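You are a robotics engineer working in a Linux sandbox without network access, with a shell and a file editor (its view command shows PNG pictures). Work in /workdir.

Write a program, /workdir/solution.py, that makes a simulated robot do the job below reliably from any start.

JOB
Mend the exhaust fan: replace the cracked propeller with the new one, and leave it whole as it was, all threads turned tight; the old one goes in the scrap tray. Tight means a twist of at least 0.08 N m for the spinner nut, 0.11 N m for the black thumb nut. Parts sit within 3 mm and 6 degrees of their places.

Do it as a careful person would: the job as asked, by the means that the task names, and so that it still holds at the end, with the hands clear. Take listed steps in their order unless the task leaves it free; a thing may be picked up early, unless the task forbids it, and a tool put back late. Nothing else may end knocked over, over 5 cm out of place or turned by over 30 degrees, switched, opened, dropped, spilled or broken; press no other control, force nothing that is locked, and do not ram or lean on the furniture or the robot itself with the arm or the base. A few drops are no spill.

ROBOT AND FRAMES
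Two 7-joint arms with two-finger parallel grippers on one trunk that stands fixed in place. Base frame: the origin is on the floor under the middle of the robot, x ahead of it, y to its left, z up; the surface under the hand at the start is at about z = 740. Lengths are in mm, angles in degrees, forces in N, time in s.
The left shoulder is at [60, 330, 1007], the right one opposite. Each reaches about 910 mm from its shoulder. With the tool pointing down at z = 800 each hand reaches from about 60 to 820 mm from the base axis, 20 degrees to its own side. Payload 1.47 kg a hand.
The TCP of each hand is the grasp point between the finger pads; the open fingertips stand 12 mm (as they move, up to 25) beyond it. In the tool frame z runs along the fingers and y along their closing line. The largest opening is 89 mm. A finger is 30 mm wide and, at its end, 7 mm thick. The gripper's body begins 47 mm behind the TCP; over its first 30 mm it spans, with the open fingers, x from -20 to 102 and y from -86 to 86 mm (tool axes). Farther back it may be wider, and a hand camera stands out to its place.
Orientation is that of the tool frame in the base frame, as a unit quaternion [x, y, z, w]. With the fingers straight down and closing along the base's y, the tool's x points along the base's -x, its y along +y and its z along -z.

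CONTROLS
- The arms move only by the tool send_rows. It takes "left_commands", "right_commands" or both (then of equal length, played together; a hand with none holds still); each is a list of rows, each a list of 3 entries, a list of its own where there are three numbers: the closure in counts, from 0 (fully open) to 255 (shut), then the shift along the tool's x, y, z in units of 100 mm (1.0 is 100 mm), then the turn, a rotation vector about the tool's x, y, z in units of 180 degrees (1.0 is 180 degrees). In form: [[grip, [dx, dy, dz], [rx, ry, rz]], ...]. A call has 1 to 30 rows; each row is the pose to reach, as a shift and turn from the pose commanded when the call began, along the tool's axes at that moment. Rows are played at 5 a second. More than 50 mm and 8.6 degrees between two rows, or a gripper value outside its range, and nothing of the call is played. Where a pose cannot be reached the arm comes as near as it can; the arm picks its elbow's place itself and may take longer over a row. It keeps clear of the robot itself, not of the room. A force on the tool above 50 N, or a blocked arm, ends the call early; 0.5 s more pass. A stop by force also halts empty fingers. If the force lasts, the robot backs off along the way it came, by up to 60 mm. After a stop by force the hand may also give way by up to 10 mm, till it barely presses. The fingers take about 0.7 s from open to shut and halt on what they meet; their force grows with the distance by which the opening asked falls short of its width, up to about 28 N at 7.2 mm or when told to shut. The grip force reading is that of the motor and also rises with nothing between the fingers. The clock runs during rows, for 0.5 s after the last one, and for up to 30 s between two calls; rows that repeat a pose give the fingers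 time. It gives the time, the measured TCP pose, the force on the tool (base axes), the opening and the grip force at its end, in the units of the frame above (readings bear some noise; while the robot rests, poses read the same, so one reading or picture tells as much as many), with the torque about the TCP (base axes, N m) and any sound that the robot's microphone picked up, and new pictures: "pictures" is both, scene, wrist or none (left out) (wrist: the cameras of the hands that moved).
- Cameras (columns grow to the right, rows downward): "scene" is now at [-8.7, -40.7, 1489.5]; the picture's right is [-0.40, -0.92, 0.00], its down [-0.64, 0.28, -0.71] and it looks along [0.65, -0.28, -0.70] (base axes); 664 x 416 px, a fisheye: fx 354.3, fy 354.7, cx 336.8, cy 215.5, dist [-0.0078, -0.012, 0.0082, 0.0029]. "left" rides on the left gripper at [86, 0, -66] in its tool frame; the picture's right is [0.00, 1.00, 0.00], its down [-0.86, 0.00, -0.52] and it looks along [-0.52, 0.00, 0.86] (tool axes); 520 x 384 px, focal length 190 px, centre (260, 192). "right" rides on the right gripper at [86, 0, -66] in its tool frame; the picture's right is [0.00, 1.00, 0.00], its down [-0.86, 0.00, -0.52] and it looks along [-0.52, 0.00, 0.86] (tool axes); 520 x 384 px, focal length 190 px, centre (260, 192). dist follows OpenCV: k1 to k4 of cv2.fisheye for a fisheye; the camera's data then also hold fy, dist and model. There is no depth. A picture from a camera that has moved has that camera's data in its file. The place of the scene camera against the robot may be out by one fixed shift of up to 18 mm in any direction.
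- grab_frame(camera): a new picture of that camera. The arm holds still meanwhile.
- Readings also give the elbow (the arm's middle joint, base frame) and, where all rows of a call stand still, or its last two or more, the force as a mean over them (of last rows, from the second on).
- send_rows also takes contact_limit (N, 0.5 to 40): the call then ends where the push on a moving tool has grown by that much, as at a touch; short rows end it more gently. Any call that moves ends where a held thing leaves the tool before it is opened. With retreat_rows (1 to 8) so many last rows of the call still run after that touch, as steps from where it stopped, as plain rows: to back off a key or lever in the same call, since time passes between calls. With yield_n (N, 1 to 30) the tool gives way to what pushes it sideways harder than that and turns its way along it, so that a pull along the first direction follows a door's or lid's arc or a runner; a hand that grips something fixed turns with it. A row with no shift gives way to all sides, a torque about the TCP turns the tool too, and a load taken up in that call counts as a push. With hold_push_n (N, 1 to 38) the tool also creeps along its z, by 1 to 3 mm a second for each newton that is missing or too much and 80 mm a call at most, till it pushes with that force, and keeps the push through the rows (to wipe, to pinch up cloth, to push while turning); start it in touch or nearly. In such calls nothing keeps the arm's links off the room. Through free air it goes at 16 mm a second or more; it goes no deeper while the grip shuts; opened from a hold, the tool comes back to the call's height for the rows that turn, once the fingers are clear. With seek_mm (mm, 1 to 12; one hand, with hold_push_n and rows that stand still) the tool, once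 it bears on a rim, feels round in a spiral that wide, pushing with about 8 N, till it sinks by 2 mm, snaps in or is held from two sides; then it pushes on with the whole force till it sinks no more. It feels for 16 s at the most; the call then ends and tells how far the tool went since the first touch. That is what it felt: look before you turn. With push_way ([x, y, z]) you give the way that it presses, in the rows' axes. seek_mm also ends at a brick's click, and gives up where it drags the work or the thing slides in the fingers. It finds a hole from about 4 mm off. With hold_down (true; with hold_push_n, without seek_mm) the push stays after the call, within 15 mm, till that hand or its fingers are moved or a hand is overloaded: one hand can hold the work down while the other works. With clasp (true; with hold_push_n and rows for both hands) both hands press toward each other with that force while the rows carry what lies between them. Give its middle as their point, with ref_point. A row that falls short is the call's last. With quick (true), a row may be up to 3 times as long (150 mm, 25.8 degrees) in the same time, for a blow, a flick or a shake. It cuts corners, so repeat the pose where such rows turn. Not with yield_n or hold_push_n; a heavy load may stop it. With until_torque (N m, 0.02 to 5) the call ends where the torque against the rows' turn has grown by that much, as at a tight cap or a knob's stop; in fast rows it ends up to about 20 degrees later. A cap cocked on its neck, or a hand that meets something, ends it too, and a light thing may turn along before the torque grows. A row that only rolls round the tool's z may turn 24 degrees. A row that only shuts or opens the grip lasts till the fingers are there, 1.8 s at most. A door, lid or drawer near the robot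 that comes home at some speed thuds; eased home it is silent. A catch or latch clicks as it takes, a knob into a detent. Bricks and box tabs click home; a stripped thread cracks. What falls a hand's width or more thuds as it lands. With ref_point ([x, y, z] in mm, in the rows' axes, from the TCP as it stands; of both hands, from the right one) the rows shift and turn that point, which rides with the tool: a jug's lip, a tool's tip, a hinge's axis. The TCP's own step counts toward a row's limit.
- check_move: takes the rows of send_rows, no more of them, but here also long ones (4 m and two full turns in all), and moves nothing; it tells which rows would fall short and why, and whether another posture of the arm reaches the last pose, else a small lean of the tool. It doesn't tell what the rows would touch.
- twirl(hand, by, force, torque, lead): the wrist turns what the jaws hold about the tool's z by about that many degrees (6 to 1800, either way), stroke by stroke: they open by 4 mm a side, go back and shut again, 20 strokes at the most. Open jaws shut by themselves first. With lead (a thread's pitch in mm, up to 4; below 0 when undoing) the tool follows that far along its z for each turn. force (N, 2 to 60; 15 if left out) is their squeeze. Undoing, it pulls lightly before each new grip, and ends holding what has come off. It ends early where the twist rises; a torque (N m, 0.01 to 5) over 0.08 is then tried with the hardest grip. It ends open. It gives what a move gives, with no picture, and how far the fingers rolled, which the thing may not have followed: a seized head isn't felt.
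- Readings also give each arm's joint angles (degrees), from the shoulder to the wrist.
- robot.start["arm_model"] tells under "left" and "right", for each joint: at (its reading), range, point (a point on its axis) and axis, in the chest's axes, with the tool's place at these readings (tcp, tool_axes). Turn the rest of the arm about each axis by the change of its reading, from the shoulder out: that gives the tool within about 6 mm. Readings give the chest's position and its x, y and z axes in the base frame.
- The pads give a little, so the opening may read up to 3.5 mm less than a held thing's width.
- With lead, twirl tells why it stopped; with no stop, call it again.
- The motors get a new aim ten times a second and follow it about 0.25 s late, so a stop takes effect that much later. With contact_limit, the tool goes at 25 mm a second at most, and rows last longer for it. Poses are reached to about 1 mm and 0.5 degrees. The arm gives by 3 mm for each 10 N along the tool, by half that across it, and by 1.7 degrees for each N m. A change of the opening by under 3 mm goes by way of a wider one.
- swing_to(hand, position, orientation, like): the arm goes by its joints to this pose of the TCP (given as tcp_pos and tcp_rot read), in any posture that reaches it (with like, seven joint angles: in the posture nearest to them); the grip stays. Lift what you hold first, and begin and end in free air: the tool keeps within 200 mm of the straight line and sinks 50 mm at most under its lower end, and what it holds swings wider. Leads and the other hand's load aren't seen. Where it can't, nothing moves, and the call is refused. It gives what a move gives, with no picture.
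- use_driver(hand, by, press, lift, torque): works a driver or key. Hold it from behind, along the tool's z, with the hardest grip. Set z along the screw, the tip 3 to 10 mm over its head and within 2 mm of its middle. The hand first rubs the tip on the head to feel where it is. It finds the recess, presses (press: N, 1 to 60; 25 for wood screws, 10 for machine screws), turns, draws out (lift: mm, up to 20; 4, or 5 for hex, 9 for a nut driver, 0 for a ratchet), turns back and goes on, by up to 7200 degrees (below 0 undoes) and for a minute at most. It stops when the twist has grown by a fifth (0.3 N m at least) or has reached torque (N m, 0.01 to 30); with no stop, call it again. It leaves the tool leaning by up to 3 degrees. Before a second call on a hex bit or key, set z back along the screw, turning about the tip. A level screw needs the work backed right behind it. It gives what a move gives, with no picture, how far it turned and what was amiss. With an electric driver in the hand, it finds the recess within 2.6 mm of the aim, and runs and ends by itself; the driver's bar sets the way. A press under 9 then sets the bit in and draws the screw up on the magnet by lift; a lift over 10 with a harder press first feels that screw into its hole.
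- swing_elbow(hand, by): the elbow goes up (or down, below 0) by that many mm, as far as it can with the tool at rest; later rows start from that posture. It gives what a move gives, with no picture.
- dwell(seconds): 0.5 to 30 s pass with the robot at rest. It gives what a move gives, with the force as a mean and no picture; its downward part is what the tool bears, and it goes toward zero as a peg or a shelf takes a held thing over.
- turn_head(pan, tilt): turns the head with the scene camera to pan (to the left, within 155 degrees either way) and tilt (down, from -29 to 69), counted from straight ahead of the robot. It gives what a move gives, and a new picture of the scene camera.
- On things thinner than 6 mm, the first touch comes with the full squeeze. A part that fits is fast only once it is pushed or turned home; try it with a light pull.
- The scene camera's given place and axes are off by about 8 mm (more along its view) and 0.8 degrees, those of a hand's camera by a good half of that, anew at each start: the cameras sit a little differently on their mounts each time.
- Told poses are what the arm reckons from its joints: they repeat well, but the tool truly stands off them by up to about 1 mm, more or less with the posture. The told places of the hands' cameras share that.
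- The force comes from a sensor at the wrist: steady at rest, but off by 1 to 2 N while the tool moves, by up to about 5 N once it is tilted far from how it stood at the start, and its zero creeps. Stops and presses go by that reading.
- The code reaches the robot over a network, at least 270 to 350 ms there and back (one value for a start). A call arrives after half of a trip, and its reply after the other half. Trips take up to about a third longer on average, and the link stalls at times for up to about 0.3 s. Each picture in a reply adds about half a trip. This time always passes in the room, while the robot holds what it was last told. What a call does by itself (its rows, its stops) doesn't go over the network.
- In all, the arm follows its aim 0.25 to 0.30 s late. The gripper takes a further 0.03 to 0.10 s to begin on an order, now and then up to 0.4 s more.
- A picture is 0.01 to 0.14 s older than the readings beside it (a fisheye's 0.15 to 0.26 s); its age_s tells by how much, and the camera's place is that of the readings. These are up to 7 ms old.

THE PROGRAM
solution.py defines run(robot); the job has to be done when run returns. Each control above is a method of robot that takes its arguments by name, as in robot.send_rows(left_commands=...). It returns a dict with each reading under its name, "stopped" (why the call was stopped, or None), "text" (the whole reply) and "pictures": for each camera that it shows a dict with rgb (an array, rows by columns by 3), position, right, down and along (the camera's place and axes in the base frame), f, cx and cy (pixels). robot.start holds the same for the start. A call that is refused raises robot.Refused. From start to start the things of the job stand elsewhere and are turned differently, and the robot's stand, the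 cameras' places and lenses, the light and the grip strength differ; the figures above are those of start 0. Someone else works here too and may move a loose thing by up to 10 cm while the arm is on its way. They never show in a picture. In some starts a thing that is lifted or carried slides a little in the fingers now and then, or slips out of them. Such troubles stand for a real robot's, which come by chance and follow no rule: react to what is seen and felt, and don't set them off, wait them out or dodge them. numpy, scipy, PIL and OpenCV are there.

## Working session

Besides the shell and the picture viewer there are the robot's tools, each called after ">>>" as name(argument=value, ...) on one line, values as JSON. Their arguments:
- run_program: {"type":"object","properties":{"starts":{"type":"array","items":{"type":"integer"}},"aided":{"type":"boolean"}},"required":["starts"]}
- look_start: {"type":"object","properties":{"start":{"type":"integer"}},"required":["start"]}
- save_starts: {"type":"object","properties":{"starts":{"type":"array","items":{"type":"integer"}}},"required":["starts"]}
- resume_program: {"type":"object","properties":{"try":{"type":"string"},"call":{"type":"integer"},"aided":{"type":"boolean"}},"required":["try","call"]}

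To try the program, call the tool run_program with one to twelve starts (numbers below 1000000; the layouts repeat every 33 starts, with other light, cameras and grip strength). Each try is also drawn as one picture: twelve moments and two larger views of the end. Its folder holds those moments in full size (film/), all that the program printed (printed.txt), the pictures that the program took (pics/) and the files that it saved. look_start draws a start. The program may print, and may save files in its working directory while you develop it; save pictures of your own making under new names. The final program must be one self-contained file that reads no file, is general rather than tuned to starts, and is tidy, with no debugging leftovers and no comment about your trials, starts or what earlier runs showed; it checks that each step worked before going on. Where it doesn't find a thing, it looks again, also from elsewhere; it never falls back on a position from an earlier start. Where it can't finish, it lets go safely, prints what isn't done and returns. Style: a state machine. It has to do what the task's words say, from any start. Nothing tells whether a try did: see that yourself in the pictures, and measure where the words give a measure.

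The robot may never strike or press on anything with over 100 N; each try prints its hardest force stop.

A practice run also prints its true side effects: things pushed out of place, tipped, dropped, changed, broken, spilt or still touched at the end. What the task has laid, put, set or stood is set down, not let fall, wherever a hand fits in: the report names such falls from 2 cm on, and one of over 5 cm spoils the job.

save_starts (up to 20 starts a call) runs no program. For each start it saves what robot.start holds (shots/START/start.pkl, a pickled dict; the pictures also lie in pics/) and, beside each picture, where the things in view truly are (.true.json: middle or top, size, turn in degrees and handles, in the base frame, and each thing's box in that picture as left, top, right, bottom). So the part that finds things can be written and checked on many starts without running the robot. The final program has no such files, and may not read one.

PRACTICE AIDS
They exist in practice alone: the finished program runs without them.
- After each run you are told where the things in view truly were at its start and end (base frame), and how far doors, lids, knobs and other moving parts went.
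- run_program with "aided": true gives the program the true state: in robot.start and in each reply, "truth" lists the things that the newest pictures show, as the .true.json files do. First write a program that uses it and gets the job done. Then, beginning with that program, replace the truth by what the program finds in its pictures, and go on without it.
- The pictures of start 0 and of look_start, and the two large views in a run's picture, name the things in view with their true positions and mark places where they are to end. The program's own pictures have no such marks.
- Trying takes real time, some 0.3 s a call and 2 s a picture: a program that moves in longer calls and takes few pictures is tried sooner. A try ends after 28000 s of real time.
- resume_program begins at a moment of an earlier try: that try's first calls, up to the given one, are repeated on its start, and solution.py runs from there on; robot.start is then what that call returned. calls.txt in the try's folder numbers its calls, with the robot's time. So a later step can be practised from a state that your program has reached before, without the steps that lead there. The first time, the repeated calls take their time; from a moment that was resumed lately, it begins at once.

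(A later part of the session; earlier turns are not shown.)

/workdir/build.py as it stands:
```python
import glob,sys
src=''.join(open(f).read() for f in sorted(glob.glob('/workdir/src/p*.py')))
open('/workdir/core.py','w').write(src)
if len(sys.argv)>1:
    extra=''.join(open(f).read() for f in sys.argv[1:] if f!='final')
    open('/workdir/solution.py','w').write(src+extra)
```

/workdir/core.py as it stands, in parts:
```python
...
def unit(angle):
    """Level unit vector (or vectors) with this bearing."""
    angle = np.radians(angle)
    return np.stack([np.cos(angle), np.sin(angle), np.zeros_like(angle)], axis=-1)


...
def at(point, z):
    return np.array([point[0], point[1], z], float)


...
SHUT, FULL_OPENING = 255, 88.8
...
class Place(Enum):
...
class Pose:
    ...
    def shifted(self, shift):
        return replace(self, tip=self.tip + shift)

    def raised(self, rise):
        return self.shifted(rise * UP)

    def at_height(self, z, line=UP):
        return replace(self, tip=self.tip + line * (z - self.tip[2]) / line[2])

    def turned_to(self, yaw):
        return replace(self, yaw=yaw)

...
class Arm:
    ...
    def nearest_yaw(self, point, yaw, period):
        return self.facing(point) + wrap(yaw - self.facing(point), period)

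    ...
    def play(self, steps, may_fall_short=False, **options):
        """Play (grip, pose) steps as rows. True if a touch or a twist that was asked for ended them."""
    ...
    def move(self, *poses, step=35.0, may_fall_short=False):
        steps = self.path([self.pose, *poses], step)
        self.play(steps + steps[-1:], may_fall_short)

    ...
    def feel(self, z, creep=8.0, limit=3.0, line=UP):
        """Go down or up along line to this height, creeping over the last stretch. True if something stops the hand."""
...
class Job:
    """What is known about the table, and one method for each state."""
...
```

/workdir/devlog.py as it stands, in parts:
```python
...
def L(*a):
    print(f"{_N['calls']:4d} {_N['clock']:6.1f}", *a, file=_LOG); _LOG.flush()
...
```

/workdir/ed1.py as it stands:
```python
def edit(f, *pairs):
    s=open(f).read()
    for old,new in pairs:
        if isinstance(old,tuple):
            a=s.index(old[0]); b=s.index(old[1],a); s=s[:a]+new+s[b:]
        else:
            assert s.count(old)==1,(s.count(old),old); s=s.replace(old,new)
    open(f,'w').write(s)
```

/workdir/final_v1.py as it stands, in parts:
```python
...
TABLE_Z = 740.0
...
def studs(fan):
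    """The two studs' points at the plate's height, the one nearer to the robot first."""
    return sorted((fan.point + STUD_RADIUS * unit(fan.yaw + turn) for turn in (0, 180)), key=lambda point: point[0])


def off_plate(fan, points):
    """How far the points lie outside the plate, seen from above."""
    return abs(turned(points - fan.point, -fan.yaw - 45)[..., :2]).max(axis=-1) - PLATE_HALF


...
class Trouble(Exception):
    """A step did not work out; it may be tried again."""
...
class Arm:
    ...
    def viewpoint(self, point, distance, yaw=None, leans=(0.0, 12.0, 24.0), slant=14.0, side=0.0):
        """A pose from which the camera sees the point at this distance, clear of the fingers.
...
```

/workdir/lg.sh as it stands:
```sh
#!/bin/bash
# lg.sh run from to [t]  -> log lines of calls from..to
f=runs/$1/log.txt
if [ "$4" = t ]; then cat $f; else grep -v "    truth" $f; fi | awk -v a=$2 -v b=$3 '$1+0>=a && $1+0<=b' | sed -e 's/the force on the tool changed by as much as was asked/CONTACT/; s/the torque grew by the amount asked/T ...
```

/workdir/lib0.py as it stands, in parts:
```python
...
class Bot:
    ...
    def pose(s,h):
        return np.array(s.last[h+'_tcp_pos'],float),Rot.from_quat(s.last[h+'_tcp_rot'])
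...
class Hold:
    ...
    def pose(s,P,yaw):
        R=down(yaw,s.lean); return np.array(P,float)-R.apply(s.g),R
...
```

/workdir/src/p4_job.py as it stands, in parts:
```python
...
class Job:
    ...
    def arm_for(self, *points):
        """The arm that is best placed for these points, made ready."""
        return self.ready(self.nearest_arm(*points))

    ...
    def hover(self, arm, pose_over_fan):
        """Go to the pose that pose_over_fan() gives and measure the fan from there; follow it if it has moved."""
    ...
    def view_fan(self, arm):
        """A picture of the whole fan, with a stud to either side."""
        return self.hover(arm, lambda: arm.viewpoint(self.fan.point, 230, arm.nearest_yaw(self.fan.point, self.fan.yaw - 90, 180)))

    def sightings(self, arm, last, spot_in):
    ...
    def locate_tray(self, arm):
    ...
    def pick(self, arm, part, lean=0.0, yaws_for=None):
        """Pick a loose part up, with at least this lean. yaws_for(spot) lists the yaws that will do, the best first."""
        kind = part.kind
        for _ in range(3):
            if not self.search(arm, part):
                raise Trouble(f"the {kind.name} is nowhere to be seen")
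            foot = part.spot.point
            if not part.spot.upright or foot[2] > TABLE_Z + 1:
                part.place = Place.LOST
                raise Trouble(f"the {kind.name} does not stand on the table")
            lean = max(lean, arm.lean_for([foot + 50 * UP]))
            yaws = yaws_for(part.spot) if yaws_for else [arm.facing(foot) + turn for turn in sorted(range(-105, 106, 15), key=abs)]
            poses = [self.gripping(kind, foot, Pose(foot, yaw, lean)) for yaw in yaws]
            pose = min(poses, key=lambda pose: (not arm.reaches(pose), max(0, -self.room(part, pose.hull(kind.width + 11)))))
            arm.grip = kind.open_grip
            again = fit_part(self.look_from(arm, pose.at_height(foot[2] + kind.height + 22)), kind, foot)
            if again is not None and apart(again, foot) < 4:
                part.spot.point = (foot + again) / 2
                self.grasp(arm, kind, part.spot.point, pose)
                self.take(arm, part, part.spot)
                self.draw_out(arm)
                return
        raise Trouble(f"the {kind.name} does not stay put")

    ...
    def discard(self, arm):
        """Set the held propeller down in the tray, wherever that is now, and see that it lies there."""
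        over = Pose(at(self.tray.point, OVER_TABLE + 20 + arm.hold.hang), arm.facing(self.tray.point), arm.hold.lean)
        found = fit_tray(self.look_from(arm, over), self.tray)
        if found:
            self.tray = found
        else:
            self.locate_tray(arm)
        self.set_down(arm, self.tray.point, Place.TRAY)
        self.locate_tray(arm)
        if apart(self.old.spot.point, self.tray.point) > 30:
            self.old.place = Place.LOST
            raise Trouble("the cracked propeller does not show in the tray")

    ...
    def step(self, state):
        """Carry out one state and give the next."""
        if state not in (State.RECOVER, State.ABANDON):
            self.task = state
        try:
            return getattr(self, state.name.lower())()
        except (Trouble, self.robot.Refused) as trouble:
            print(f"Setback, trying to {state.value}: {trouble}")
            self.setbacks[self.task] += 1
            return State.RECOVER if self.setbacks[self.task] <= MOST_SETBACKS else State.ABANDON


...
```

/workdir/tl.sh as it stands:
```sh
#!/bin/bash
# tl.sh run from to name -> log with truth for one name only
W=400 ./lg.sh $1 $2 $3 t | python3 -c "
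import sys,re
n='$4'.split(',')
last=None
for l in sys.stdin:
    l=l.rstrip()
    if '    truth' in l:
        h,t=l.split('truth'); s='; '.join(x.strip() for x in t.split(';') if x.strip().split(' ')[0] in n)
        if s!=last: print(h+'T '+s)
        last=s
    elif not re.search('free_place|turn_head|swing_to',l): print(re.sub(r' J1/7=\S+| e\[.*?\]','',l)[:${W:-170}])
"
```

```bash
cd /workdir && cat > ex12.py <<'E'

# ===== experiment: staged troubles (practice only)
_S = {'done': set()}
def once(k):
    if k in _S['done']: return False
    _S['done'].add(k); L('STAGED', k); return True
_init = Job.__init__
def _init2(s, robot):
    _init(s, robot); _S['job'] = s
Job.__init__ = _init2
def _drop(arm, tip):
    arm.move(replace(arm.pose, tip=tip))
    arm.play([(arm.hold.part.kind.open_grip, arm.pose)] * 4 + [(SHUT, arm.pose.raised(20))] * 4)
_let_go = Job.let_go
def let_go(s, arm, place):
    part = arm.hold.part
    if part is s.guard and place is Place.TABLE and once('under'):
        up = arm.pose.raised(18)
        goal = replace(up, tip=at(s.fan.point + [-181, -30, 0], up.tip[2]), yaw=arm.nearest_yaw(up.tip, 45, 180))
        arm.move(up, up.turned_to(goal.yaw), goal); arm.feel(up.tip[2] - 25, creep=12)
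        _S['moved'] = True
    if part is s.guard and place is Place.FAN and once('beside'):
        up = arm.pose.raised(16)
        arm.move(up, up.shifted(12 * unit(s.fan.yaw + 90))); arm.feel(up.tip[2] - 20, creep=12)
    return _let_go(s, arm, place)
Job.let_go = let_go
_set_down = Job.set_down
def set_down(s, arm, point, place):
    try: return _set_down(s, arm, point, place)
    except Trouble:
        if not _S.pop('moved', False): raise
        s.guard.place = Place.TABLE
Job.set_down = set_down
_discard = Job.discard
def discard(s, arm):
    if once('old'): _drop(arm, at(s.fan.point + [22, -30, 0], 865))
    return _discard(s, arm)
Job.discard = discard
_put_aside = Job.put_aside
def put_aside(s, arm, place=Place.TABLE):
    if arm.hold.part is s.nuts[0] and once('nut'):
        arm.move(arm.pose.at_height(848)); _drop(arm, at(s.fan.point + [-45, 38, 0], 840))
    return _put_aside(s, arm, place)
Job.put_aside = put_aside
E
python3 build.py devlog.py ex12.py && python3 -c "import solution" && rm -f log.txt
```

```text
(no output)
```

>>> run_program(starts=[1,10,20,19,108], aided=true)

```text
start 1: the program ran to its end; ended at 1264 s after 425 calls; force stops 0; side effects: none; picture: runs/024_start1/film.png
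truly, at the start (base frame, mm): new propeller middle [427.0, -68.0, 753.0], turned -156.0 degrees; small wire guard middle [650.0, 90.0, 817.0], turned -90.0 degrees; spinner nut middle [650.0, 90.0, 801.0], turned -90.0 degrees; black thumb nut middle [564.0, 176.0, 810.0], turned -90.0 degrees; black thumb nut middle [736.0, 4.0, 810.0], turned -90.0 degrees; cracked propeller middle [650.0, 90.0, 780.0], turned -90.0 degrees; scrap top [757.0, -139.0, 744.0], turned -89.0 degrees; exhaust fan middle [650.0, 90.0, 776.0], turned -90.0 degrees; scrap tray middle [757.0, -139.0, 752.0], turned -89.0 degrees
truly, at the end (base frame, mm): new propeller middle [648.0, 91.0, 780.0], turned -180.0 degrees; small wire guard middle [648.0, 90.0, 817.0], turned -91.0 degrees; black thumb nut middle [563.0, 178.0, 810.0], turned -151.0 degrees; black thumb nut middle [733.0, 3.0, 810.0], turned -19.0 degrees; cracked propeller middle [759.0, -138.0, 757.0], turned -62.0 degrees; scrap top [757.0, -139.0, 744.0], turned -89.0 degrees; red cross screwdriver middle [500.0, -534.0, 811.0], turned -90.0 degrees; tool block middle [500.0, -535.0, 763.0], turned -90.0 degrees; pinion spindle middle [500.0, -630.0, 779.0], turned -90.0 degrees; worm gear middle [590.0, -590.0, 745.0], turned -92.0 degrees; parts block middle [500.0, -665.0, 750.0], turned -90.0 degrees; large spur gear middle [500.0, -690.0, 774.0], turned -90.0 degrees; worm shaft middle [690.0, -591.0, 759.0], turned -90.0 degrees; shaft rest middle [690.0, -590.0, 750.0], turned -90.0 degrees; yellow t-shirt middle [736.0, 500.0, 742.0], its own corners (two of the hem, then the upper outer ends) [[493.0, 650.0, 742.0], [517.0, 318.0, 742.0], [868.0, 257.0, 743.0], [833.0, 760.0, 743.0]], the middle of its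 top edge [939.0, 515.0, 742.0], 100% lying open
Setback, trying to undo the thumb nuts: the thumb nut has left the fingers
Setback, trying to put the cracked propeller in the scrap tray: the cracked propeller has left the fingers
Setback, trying to put the guard back: the guard does not sit on its studs
The fan is mended.
calls 425 clock 1264.2

start 10: the program ran to its end; ended at 1392 s after 459 calls; force stops 0; side effects: none; picture: runs/024_start10/film.png
truly, at the start (base frame, mm): new propeller middle [459.0, -182.0, 753.0], turned -96.0 degrees; small wire guard middle [650.0, 90.0, 817.0], turned -90.0 degrees; spinner nut middle [650.0, 90.0, 801.0], turned -90.0 degrees; black thumb nut middle [564.0, 176.0, 810.0], turned -90.0 degrees; black thumb nut middle [736.0, 4.0, 810.0], turned -90.0 degrees; cracked propeller middle [650.0, 90.0, 780.0], turned -90.0 degrees; scrap top [735.0, -191.0, 744.0], turned -85.0 degrees; exhaust fan middle [650.0, 90.0, 776.0], turned -90.0 degrees
truly, at the end (base frame, mm): new propeller middle [645.0, 93.0, 780.0], turned -91.0 degrees; small wire guard middle [645.0, 93.0, 817.0], turned -91.0 degrees; black thumb nut middle [559.0, 179.0, 810.0], turned -150.0 degrees; black thumb nut middle [730.0, 6.0, 810.0], turned -23.0 degrees; cracked propeller middle [737.0, -190.0, 757.0], turned -72.0 degrees; scrap top [735.0, -191.0, 744.0], turned -85.0 degrees; red cross screwdriver middle [500.0, -534.0, 811.0], turned -90.0 degrees; tool block middle [500.0, -535.0, 763.0], turned -90.0 degrees; pinion spindle middle [500.0, -630.0, 779.0], turned -90.0 degrees; worm gear middle [590.0, -590.0, 745.0], turned -92.0 degrees; parts block middle [500.0, -665.0, 750.0], turned -90.0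 degrees; large spur gear middle [500.0, -690.0, 774.0], turned -90.0 degrees; worm shaft middle [690.0, -591.0, 759.0], turned -90.0 degrees; shaft rest middle [690.0, -590.0, 750.0], turned -90.0 degrees; yellow t-shirt middle [736.0, 500.0, 742.0], its own corners (two of the hem, then the upper outer ends) [[493.0, 650.0, 742.0], [517.0, 318.0, 742.0], [868.0, 257.0, 743.0], [833.0, 760.0, 743.0]], the middle of its top edge [939.0, 515.0, 742.0], 100% lying open
Setback, trying to undo the thumb nuts: the thumb nut has left the fingers
Setback, trying to put the cracked propeller in the scrap tray: the cracked propeller has left the fingers
Setback, trying to put things in order after a setback: the scrap tray is nowhere to be seen
Setback, trying to put the guard back: the guard does not sit on its studs
The fan is mended.
calls 459 clock 1391.8

start 20: the program ran to its end; ended at 1095 s after 371 calls; force stops 0; side effects: none; picture: runs/024_start20/film.png
truly, at the start (base frame, mm): new propeller middle [459.0, -123.0, 753.0], turned -14.0 degrees; small wire guard middle [600.0, 140.0, 817.0], turned -90.0 degrees; spinner nut middle [600.0, 140.0, 801.0], turned -90.0 degrees; black thumb nut middle [514.0, 226.0, 810.0], turned -90.0 degrees; black thumb nut middle [686.0, 54.0, 810.0], turned -90.0 degrees; cracked propeller middle [600.0, 140.0, 780.0], turned -90.0 degrees; scrap top [722.0, -100.0, 744.0], turned -90.0 degrees; exhaust fan middle [600.0, 140.0, 776.0], turned -90.0 degrees; scrap tray middle [722.0, -100.0, 752.0], turned -90.0 degrees; yellow t-shirt middle [686.0, 551.0, 742.0], its own corners (two of the hem, then the upper outer ends) [[443.0, 701.0, 742.0], [467.0, 368.0, 742.0], [818.0, 307.0, 743.0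], [783.0, 811.0, 743.0]], the middle of its top edge [888.0, 565.0, 742.0], 100% lying open; red cross screwdriver middle [450.0, -484.0, 811.0], turned -90.0 degrees
truly, at the end (base frame, mm): new propeller middle [599.0, 143.0, 780.0], turned -1.0 degrees; small wire guard middle [599.0, 143.0, 817.0], turned -91.0 degrees; black thumb nut middle [513.0, 230.0, 810.0], turned -151.0 degrees; black thumb nut middle [684.0, 57.0, 810.0], turned 100.0 degrees; cracked propeller middle [724.0, -99.0, 757.0], turned -70.0 degrees; scrap top [722.0, -100.0, 744.0], turned -90.0 degrees; red cross screwdriver middle [450.0, -484.0, 811.0], turned -90.0 degrees; tool block middle [450.0, -485.0, 763.0], turned -90.0 degrees; pinion spindle middle [450.0, -580.0, 779.0], turned -90.0 degrees; worm gear middle [540.0, -540.0, 745.0], turned -92.0 degrees; parts block middle [450.0, -615.0, 750.0], turned -90.0 degrees; large spur gear middle [450.0, -640.0, 774.0], turned -90.0 degrees; worm shaft middle [640.0, -540.0, 759.0], turned -90.0 degrees; shaft rest middle [640.0, -540.0, 750.0], turned -90.0 degrees; exhaust fan middle [599.0, 143.0, 776.0], turned -90.0 degrees; lid screw middle [450.0, -730.0, 761.0], turned -90.0 degrees
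Setback, trying to undo the thumb nuts: the thumb nut has left the fingers
Setback, trying to put the cracked propeller in the scrap tray: the cracked propeller has left the fingers
Setback, trying to put the guard back: the guard does not sit on its studs
The fan is mended.
calls 371 clock 1095.1

start 19: the program ran to its end; ended at 1317 s after 429 calls; force stops 0; side effects: none; picture: runs/024_start19/film.png
truly, at the start (base frame, mm): new propeller middle [552.0, -210.0, 753.0], turned -59.0 degrees; small wire guard middle [650.0, 40.0, 817.0], turned -90.0 degrees; spinner nut middle [650.0, 40.0, 801.0], turned -90.0 degrees; black thumb nut middle [564.0, 126.0, 810.0], turned -90.0 degrees; black thumb nut middle [736.0, -46.0, 810.0], turned -90.0 degrees; cracked propeller middle [650.0, 40.0, 780.0], turned -90.0 degrees; scrap top [775.0, -224.0, 744.0], turned -87.0 degrees; exhaust fan middle [650.0, 40.0, 776.0], turned -90.0 degrees; red cross screwdriver middle [500.0, -583.0, 811.0], turned -90.0 degrees
truly, at the end (base frame, mm): new propeller middle [649.0, 38.0, 780.0], turned -4.0 degrees; small wire guard middle [649.0, 38.0, 817.0], turned -91.0 degrees; black thumb nut middle [565.0, 126.0, 810.0], turned -137.0 degrees; black thumb nut middle [733.0, -49.0, 810.0], turned -116.0 degrees; cracked propeller middle [776.0, -224.0, 757.0], turned 150.0 degrees; scrap top [775.0, -224.0, 744.0], turned -87.0 degrees; red cross screwdriver middle [500.0, -583.0, 811.0], turned -90.0 degrees; tool block middle [500.0, -585.0, 763.0], turned -90.0 degrees; worm gear middle [590.0, -640.0, 745.0], turned -92.0 degrees; parts block middle [500.0, -715.0, 750.0], turned -90.0 degrees; large spur gear middle [500.0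, -740.0, 774.0], turned -90.0 degrees; yellow t-shirt middle [736.0, 451.0, 742.0], its own corners (two of the hem, then the upper outer ends) [[493.0, 601.0, 742.0], [517.0, 268.0, 742.0], [868.0, 207.0, 743.0], [833.0, 711.0, 743.0]], the middle of its top edge [938.0, 465.0, 742.0], 100% lying open
Setback, trying to undo the thumb nuts: the thumb nut has left the fingers
Setback, trying to put things in order after a setback: the thumb nut has left the fingers
Setback, trying to lift the guard off: the guard has left the fingers
Setback, trying to put the cracked propeller in the scrap tray: the cracked propeller has left the fingers
Setback, trying to tighten the spinner nut: the spinner nut has left the fingers
Setback, trying to put the guard back: the guard does not sit on its studs
The fan is mended.
calls 429 clock 1317.2

start 108: the program ran to its end; ended at 1170 s after 376 calls; force stops 0; side effects: none; picture: runs/024_start108/film.png
truly, at the start (base frame, mm): new propeller middle [526.0, -297.0, 753.0], turned 174.0 degrees; small wire guard middle [650.0, -10.0, 817.0], turned -90.0 degrees; spinner nut middle [650.0, -10.0, 801.0], turned -90.0 degrees; black thumb nut middle [564.0, 76.0, 810.0], turned -90.0 degrees; black thumb nut middle [736.0, -96.0, 810.0], turned -90.0 degrees; cracked propeller middle [650.0, -10.0, 780.0], turned -90.0 degrees; scrap top [772.0, -250.0, 744.0], turned -90.0 degrees; exhaust fan middle [650.0, -10.0, 776.0], turned -90.0 degrees
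truly, at the end (base frame, mm): new propeller middle [650.0, -12.0, 780.0], turned -180.0 degrees; small wire guard middle [650.0, -12.0, 817.0], turned -90.0 degrees; black thumb nut middle [565.0, 75.0, 810.0], turned -142.0 degrees; cracked propeller middle [773.0, -250.0, 757.0], turned 153.0 degrees; scrap top [772.0, -250.0, 744.0], turned -90.0 degrees; red cross screwdriver middle [500.0, -633.0, 811.0], turned -90.0 degrees; tool block middle [500.0, -635.0, 763.0], turned -90.0 degrees; yellow t-shirt middle [736.0, 401.0, 742.0], its own corners (two of the hem, then the upper outer ends) [[493.0, 551.0, 742.0], [517.0, 218.0, 742.0], [868.0, 157.0, 743.0], [833.0, 661.0, 743.0]], the middle of its top edge [938.0, 415.0, 742.0], 100% lying open; worm gear middle [590.0, -690.0, 745.0], turned -92.0 degrees
Setback, trying to undo the thumb nuts: the thumb nut has left the fingers
Setback, trying to put the cracked propeller in the scrap tray: the cracked propeller has left the fingers
Setback, trying to put the guard back: the guard does not sit on its studs
The fan is mended.
calls 376 clock 1170.0
```

```bash
cd /workdir; for s in 1 10 20 19 108; do echo "== $s"; grep -E "draw_out|fit_tabs\(\[6|STAGED" runs/024_start$s/log.txt | grep -A2 -E "STAGED under|draw_out r n[5-9]|draw_out l n[5-9]|draw_out . n1" | cut -c1-150 | head -6; done; grep -n "TROUBLE" runs/024_start10/log.txt | cut -c1-120
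```

```text
== 1
 114  372.4 STAGED under
 160  520.0 STAGED old
 258  806.7     fit_tabs([649.4 90.1 835.0]) -> ([649.85 90.53 835.00] 135.62)
== 10
 114  370.4 STAGED under
 160  520.2 STAGED old
 288  908.5     fit_tabs([649.1 90.6 835.1]) -> ([649.84 91.55 835.10] 135.21)
== 20
  92  291.5 STAGED under
 138  438.9 STAGED old
 240  732.5 STAGED beside
== 19
== 108
 115  378.6 STAGED under
 156  510.2 STAGED old
 231  737.0     fit_tabs([650.0 -10.3 834.3]) -> ([649.99 -10.23 834.30] 135.20)
60:  34  116.9 TROUBLE nuts_off Trouble('the thumb nut has left the fingers')
190: 118  379.3 TROUBLE set_down Trouble('the guard is not where it was set down')
262: 162  524.6 TROUBLE scrap Trouble('the cracked propeller has left the fingers')
397: 208  673.1 TROUBLE discard Trouble('the scrap tray is nowhere to be seen')
583: 297  928.8 TROUBLE guard_on Trouble('the guard does not sit on its studs')
```

```bash
cd /workdir && a=$(grep "FETCH cracked" runs/024_start10/log.txt | head -1 | awk '{print $1}'); W=150 ./tl.sh 024_start10 $a $((a+48)) old,tray | grep -v "spot_tray.*None" | head -70
```

```text
 165  531.7     T old 666 66 796 y-95.0 TILT29; tray 735 -191 744 y-85.0
 165  531.7   look r n9 <[666.7 -11.7 853.8] 212.5 0> F[0.1 0.2 0.2] Tz-0.000 w30.7
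 165  531.7     blade_yaw(cracked propeller, [669.1 60.0 783.6]) -> -2.59
 165  531.7     find_part(cracked propeller, [671.4 60.8 740.0], 40, ()) -> ([669.12 59.99 783.62] -2.59 ax[-0.23 0.41 0.88])
 165  531.7    -> True
 165  531.7 FETCH cracked propeller
 165  531.7 BEST_GRIP cracked propeller
 166  535.0   move r n9 <[551.0 -167.0 934.4] 194.5 0> F[0.3 -0.1 0.1] Tz0.000 w30.7
 168  537.7 check_move every row is in reach
 168  537.7    -> (left,<[662.3 71.8 796.7] 120.0 60>,[0.0 0.0 1.0],32.00)
 169  543.4   move l n20 <[662.5 71.1 851.9] 120.0 60> F[0.4 -0.2 0.8] Tz-0.023 w41.9
 170  547.7   feel l n17 <[662.5 71.4 796.7] 120.0 60> F[0.3 -0.1 1.0] Tz-0.013 w41.9
 171  549.4   set_grip l n3 <[662.5 71.5 796.9] 120.0 60> F[0.3 0.1 1.0] Tz0.006 w32.0
 172  553.0   feel l n14 <[662.1 71.3 851.7] 120.0 60> F[0.3 0.0 0.3] Tz-0.014 w32.0
 173  555.2   move l n6 <[662.6 71.8 868.6] 119.8 45> F[0.3 -0.2 0.3] Tz-0.002 w32.0
 173  555.2 DISCARD left
 174  559.1     T old 739 -193 823 y-74.0 TILT13; tray 735 -191 744 y-85.0
 174  559.1   look l n15 <[734.9 -190.7 828.2] 142.3 45> F[0.2 0.1 0.4] Tz-0.012 w31.7
 174  559.1     fit_tray(([735.3 -190.1 744.0] 5.28)) -> ([735.56 -190.06 744.00] 5.06)
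 174  559.1 SET_DOWN left [735.6 -190.1 744.0] Place.TRAY
 175  561.0   move l n3 <[735.8 -190.3 798.6] 142.3 45> F[0.3 0.0 0.5] Tz-0.022 w31.7
 176  565.4   feel l n23 <[736.0 -190.4 763.4] 142.4 45> F[0.6 -0.5 1.5] Tz0.010 w31.7 ["row 18: CONTACT
 177  567.1   set_grip l n3 <[736.0 -190.3 763.3] 142.5 45> F[0.6 0.1 0.6] Tz-0.034 w41.6
 178  569.0     T old 738 -190 757 y-74.0; tray 735 -191 744 y-85.0
 178  569.0   look l n5 <[735.8 -189.4 808.6] 142.5 45> F[0.2 0.0 0.5] Tz-0.001 w41.6
 178  569.0     fit_part[set_down](cracked propeller, [735.6 -190.1 744.0]) -> [2.00 -0.50]
 179  571.6   look l n8 <[663.0 -135.8 869.9] 142.2 24> F[0.1 0.1 0.5] Tz-0.011 w41.6
 179  571.6     find_tray([735.6 -190.1 744.0], 130) -> None
 180  574.0   look l n6 <[673.4 -143.7 907.7] 142.8 24> F[0.1 0.0 0.5] Tz-0.000 w41.6
 180  574.0     spot_tray([735.6 -190.1 744.0], 190, 0.30) -> ([915.47 -225.59 744.00] 4.00)
 181  576.7   look l n7 <[729.1 -106.4 868.6] 146.9 24> F[0.0 0.1 0.5] Tz-0.000 w41.6
 181  576.7     find_tray([915.5 -225.6 744.0], 130) -> None
 182  581.2   look l n17 <[594.3 -84.8 924.4] 52.5 0> F[0.2 0.1 0.1] Tz0.000 w41.6
 182  581.2     spot_tray([735.6 -190.1 744.0], 190, 0.30) -> ([732.14 -184.28 744.00] 4.00)
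 183  585.7   look l n16 <[660.0 -130.6 870.0] 142.4 24> F[0.2 0.1 0.5] Tz-0.011 w41.6
 183  585.7     find_tray([732.1 -184.3 744.0], 130) -> None
 184  590.1   look l n16 <[595.3 -79.4 925.1] 232.5 0> F[0.3 0.2 0.3] Tz-0.000 w41.6
 184  590.1     spot_tray([735.6 -190.1 744.0], 190, 0.30) -> ([738.55 -189.85 744.00] 4.00)
 185  594.5   look l n16 <[665.8 -135.0 869.4] 142.7 24> F[0.2 0.1 0.5] Tz-0.011 w41.6
 185  594.5     find_tray([738.5 -189.8 744.0], 130) -> None
 186  598.1   look l n12 <[621.4 -82.6 849.3] 90.4 0> F[0.3 0.2 0.2] Tz-0.010 w41.6
 186  598.1     spot_tray([650.1 -9.2 740.0], 130, 0.30) -> ([718.77 -88.64 744.00] 4.00)
 187  601.6   look l n12 <[667.7 -57.9 886.1] 147.6 12> F[0.4 0.3 0.2] Tz-0.011 w41.6
 187  601.6     find_tray([718.8 -88.6 744.0], 130) -> None
 188  605.3   look l n12 <[723.8 127.2 850.0] 180.5 0> F[0.2 0.1 0.1] Tz-0.010 w41.6
 188  605.3     spot_tray([749.4 91.4 740.0], 130, 0.30) -> ([839.24 -1.59 744.00] 48.00)
 189  608.2   look l n9 <[755.6 32.2 869.7] 156.9 24> F[0.5 0.2 0.3] Tz-0.022 w41.6
 189  608.2     find_tray([839.2 -1.6 744.0], 130) -> None
 190  613.1   look l n19 <[430.1 149.9 849.4] 43.7 0> F[0.4 0.1 0.0] Tz-0.000 w41.6
 190  613.1     spot_tray([549.4 90.1 740.0], 130, 0.30) -> ([467.32 169.54 744.00] 16.00)
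 191  618.1   look l n19 <[442.7 178.1 895.5] 158.7 0> F[0.1 0.2 0.2] Tz-0.000 w41.6
 191  618.1     find_tray([467.3 169.5 744.0], 130) -> None
 192  620.5   move l n6 <[417.9 266.9 934.4] 172.0 0> F[0.2 0.0 0.1] Tz0.000 w41.6
 194  624.2     spot_tray([550.0 0.0 740.0], 480, 0.30) -> ([737.10 -188.80 744.00] 8.00)
 195  631.5   look l n28 <[664.1 -134.9 869.4] 142.4 24> F[0.3 0.1 0.2] Tz-0.021 w41.6
 195  631.5     find_tray([737.1 -188.8 744.0], 130) -> None
 196  633.4     spot_tray([550.0 0.0 740.0], 480, 0.30) -> ([734.40 -185.59 744.00] 4.00)
 197  636.0   look l n4 <[661.5 -131.5 869.4] 142.6 24> F[0.3 0.0 0.5] Tz-0.011 w41.6
 197  636.0     find_tray([734.4 -185.6 744.0], 130) -> None
 198  638.2     spot_tray([550.0 0.0 740.0], 480, 0.30) -> ([740.38 -185.17 744.00] 4.00)
 199  641.0   look l n5 <[666.4 -131.1 869.2] 143.1 24> F[0.1 -0.2 0.3] Tz0.000 w41.6
 199  641.0     find_tray([740.4 -185.2 744.0], 130) -> None
 200  646.8   look l n23 <[412.7 268.5 924.5] 170.4 0> F[0.2 0.1 0.1] Tz0.000 w41.6
 201  650.2   look l n11 <[411.9 87.8 924.9] 145.6 0> F[0.2 0.3 0.0] Tz0.000 w41.6
 201  650.2     spot_tray([409.4 90.8 740.0], 190, 0.30) -> ([536.86 -44.84 744.00] 64.00)
 202  653.6   look l n11 <[515.3 -29.7 895.3] 141.9 0> F[0.2 0.2 0.1] Tz0.000 w41.6
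 202  653.6     find_tray([536.9 -44.8 744.0], 130) -> None
 203  656.5   look l n9 <[410.2 -92.6 925.5] 129.9 0> F[0.4 0.2 0.2] Tz-0.000 w41.6
 203  656.5     spot_tray([409.4 -89.2 740.0], 190, 0.30) -> ([472.08 46.80 744.00] 8.00)
 204  660.0   look l n11 <[450.5 60.3 895.4] 145.2 0> F[0.5 0.0 0.1] Tz-0.000 w41.6
```

```bash
cd /workdir && for s in 1 20 108; do echo "== $s"; a=$(grep "GUARD_ON" runs/024_start$s/log.txt | head -1 | awk '{print $1}'); W=170 ./tl.sh 024_start$s $a $((a+16)) guard,fan | grep -E " T |draw_out|fit_tabs|check_hold|set_grip|find_fan" | head -11; done
```

```text
== 1
 251  787.9     T guard 470 69 755 y-96.0; fan 650 90 776 y-90.0
 252  791.0     fit_tabs([470.1 68.2 740.0]) -> ([470.29 69.05 740.00] 129.47)
 256  800.3   set_grip l n3 <[470.4 67.6 761.8] 219.6 0> F[-0.1 -0.1 0.7] Tz0.010 w33.9
 258  806.7     T guard 650 91 850 y-90.0; fan 650 90 776 y-90.0
 258  806.7     find_fan(([649.2 89.8 802.0] 135.06)) -> ([649.56 89.77 802.00] 135.05)
 258  806.7     fit_part[check_hold](guard, [649.4 90.1 835.0]) -> [1.00 1.50]
 258  806.7     fit_tabs([649.4 90.1 835.0]) -> ([649.85 90.53 835.00] 135.62)
 264  820.8   set_grip l n3 <[642.2 81.1 823.3] 224.8 0> F[0.3 0.0 -1.1] Tz0.020 w44.8
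 265  822.7     T guard 643 81 817 y-90.0; fan 650 90 776 y-90.0
 265  822.7     find_fan(([649.6 89.8 802.0] 135.05)) -> ([649.58 90.14 802.00] 134.93)
 265  822.7     fit_tabs([649.6 90.1 802.0]) -> None
== 20
 230  706.4     T guard 419 111 755 y-90.0; fan 599 142 776 y-90.0
 231  709.6     fit_tabs([419.0 110.3 740.0]) -> ([418.77 110.80 740.00] 134.76)
 235  719.3   set_grip l n3 <[418.4 111.0 761.3] 224.7 0> F[0.1 0.1 0.0] Tz0.050 w34.0
 237  725.7     T guard 599 143 850 y-90.0; fan 599 142 776 y-90.0
 237  725.7     find_fan(([599.3 142.3 802.0] 134.76)) -> ([599.54 142.55 802.00] 134.88)
 237  725.7     fit_part[check_hold](guard, [599.3 142.8 835.6]) -> [1.50 1.50]
 237  725.7     fit_tabs([599.3 142.8 835.6]) -> ([599.88 143.16 835.60] 134.81)
 243  739.1   set_grip l n3 <[591.2 134.4 823.6] 224.7 0> F[0.0 0.3 -0.1] Tz0.040 w44.8
 244  741.0     T guard 591 135 817 y-90.0; fan 599 142 776 y-90.0
 244  741.0     find_fan(([599.5 142.5 802.0] 134.88)) -> ([599.63 142.42 802.00] 134.87)
 244  741.0     fit_tabs([599.6 142.4 802.0]) -> None
== 108
 224  718.0     T guard 470 -40 755 y-90.0; fan 650 -11 776 y-90.0
 225  721.1     fit_tabs([469.7 -40.3 740.0]) -> ([469.93 -39.73 740.00] 135.24)
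 229  730.6   set_grip r n3 <[469.3 -39.8 760.9] 225.2 0> F[-1.0 0.2 0.7] Tz-0.000 w33.8
 231  737.0     T guard 650 -11 850 y-90.0; fan 650 -11 776 y-90.0
 231  737.0     find_fan(([650.1 -10.2 802.0] 134.88)) -> ([649.84 -10.42 802.00] 134.97)
 231  737.0     fit_part[check_hold](guard, [650.0 -10.3 834.3]) -> [1.00 1.00]
 231  737.0     fit_tabs([650.0 -10.3 834.3]) -> ([649.99 -10.23 834.30] 135.20)
 237  751.1   set_grip r n3 <[641.8 -18.9 822.8] 224.7 0> F[-1.0 0.5 0.8] Tz-0.000 w44.8
 238  753.0     T guard 642 -19 817 y-90.0; fan 650 -11 776 y-90.0
 238  753.0     find_fan(([649.8 -10.4 802.0] 134.97)) -> ([649.88 -10.52 802.00] 134.86)
 238  753.0     fit_tabs([649.9 -10.5 802.0]) -> None
```

```bash
cd /workdir && python3 - <<'E'
from ed1 import edit
edit('src/p4_job.py',
 ('''        self.set_down(arm, self.tray.point, Place.TRAY)
        self.locate_tray(arm)
''','''        self.set_down(arm, self.tray.point, Place.TRAY)
        self.locate_tray(self.arm_for(self.tray.point))
'''),
 ('''            if not part.spot.upright or foot[2] > TABLE_Z + 1:
                part.place = Place.LOST
                raise Trouble(f"the {kind.name} does not stand on the table")
''','''            if not part.spot.upright or foot[2] > TABLE_Z + 1 or off_plate(self.fan, foot) < 28:
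                part.place = Place.LOST
                raise Trouble(f"the {kind.name} does not stand on the open table")
'''),
 ('''        """A picture of the whole fan, with a stud to either side."""
        return self.hover(arm, lambda: arm.viewpoint(self.fan.point, 230, arm.nearest_yaw(self.fan.point, self.fan.yaw - 90, 180)))
''','''        """A picture of the whole fan, with a stud to either side; after a setback, from another distance."""
        distance = 230 + 20 * (self.setbacks[self.task] % 3)
        return self.hover(arm, lambda: arm.viewpoint(self.fan.point, distance, arm.nearest_yaw(self.fan.point, self.fan.yaw - 90, 180)))
'''),
 ('''        except (Trouble, self.robot.Refused) as trouble:''','''        except (Trouble, ValueError, self.robot.Refused) as trouble:'''))
E
python3 build.py devlog.py && python3 -c "import solution" && rm -f log.txt; cp -r src src_v5
```

```text
(no output)
```

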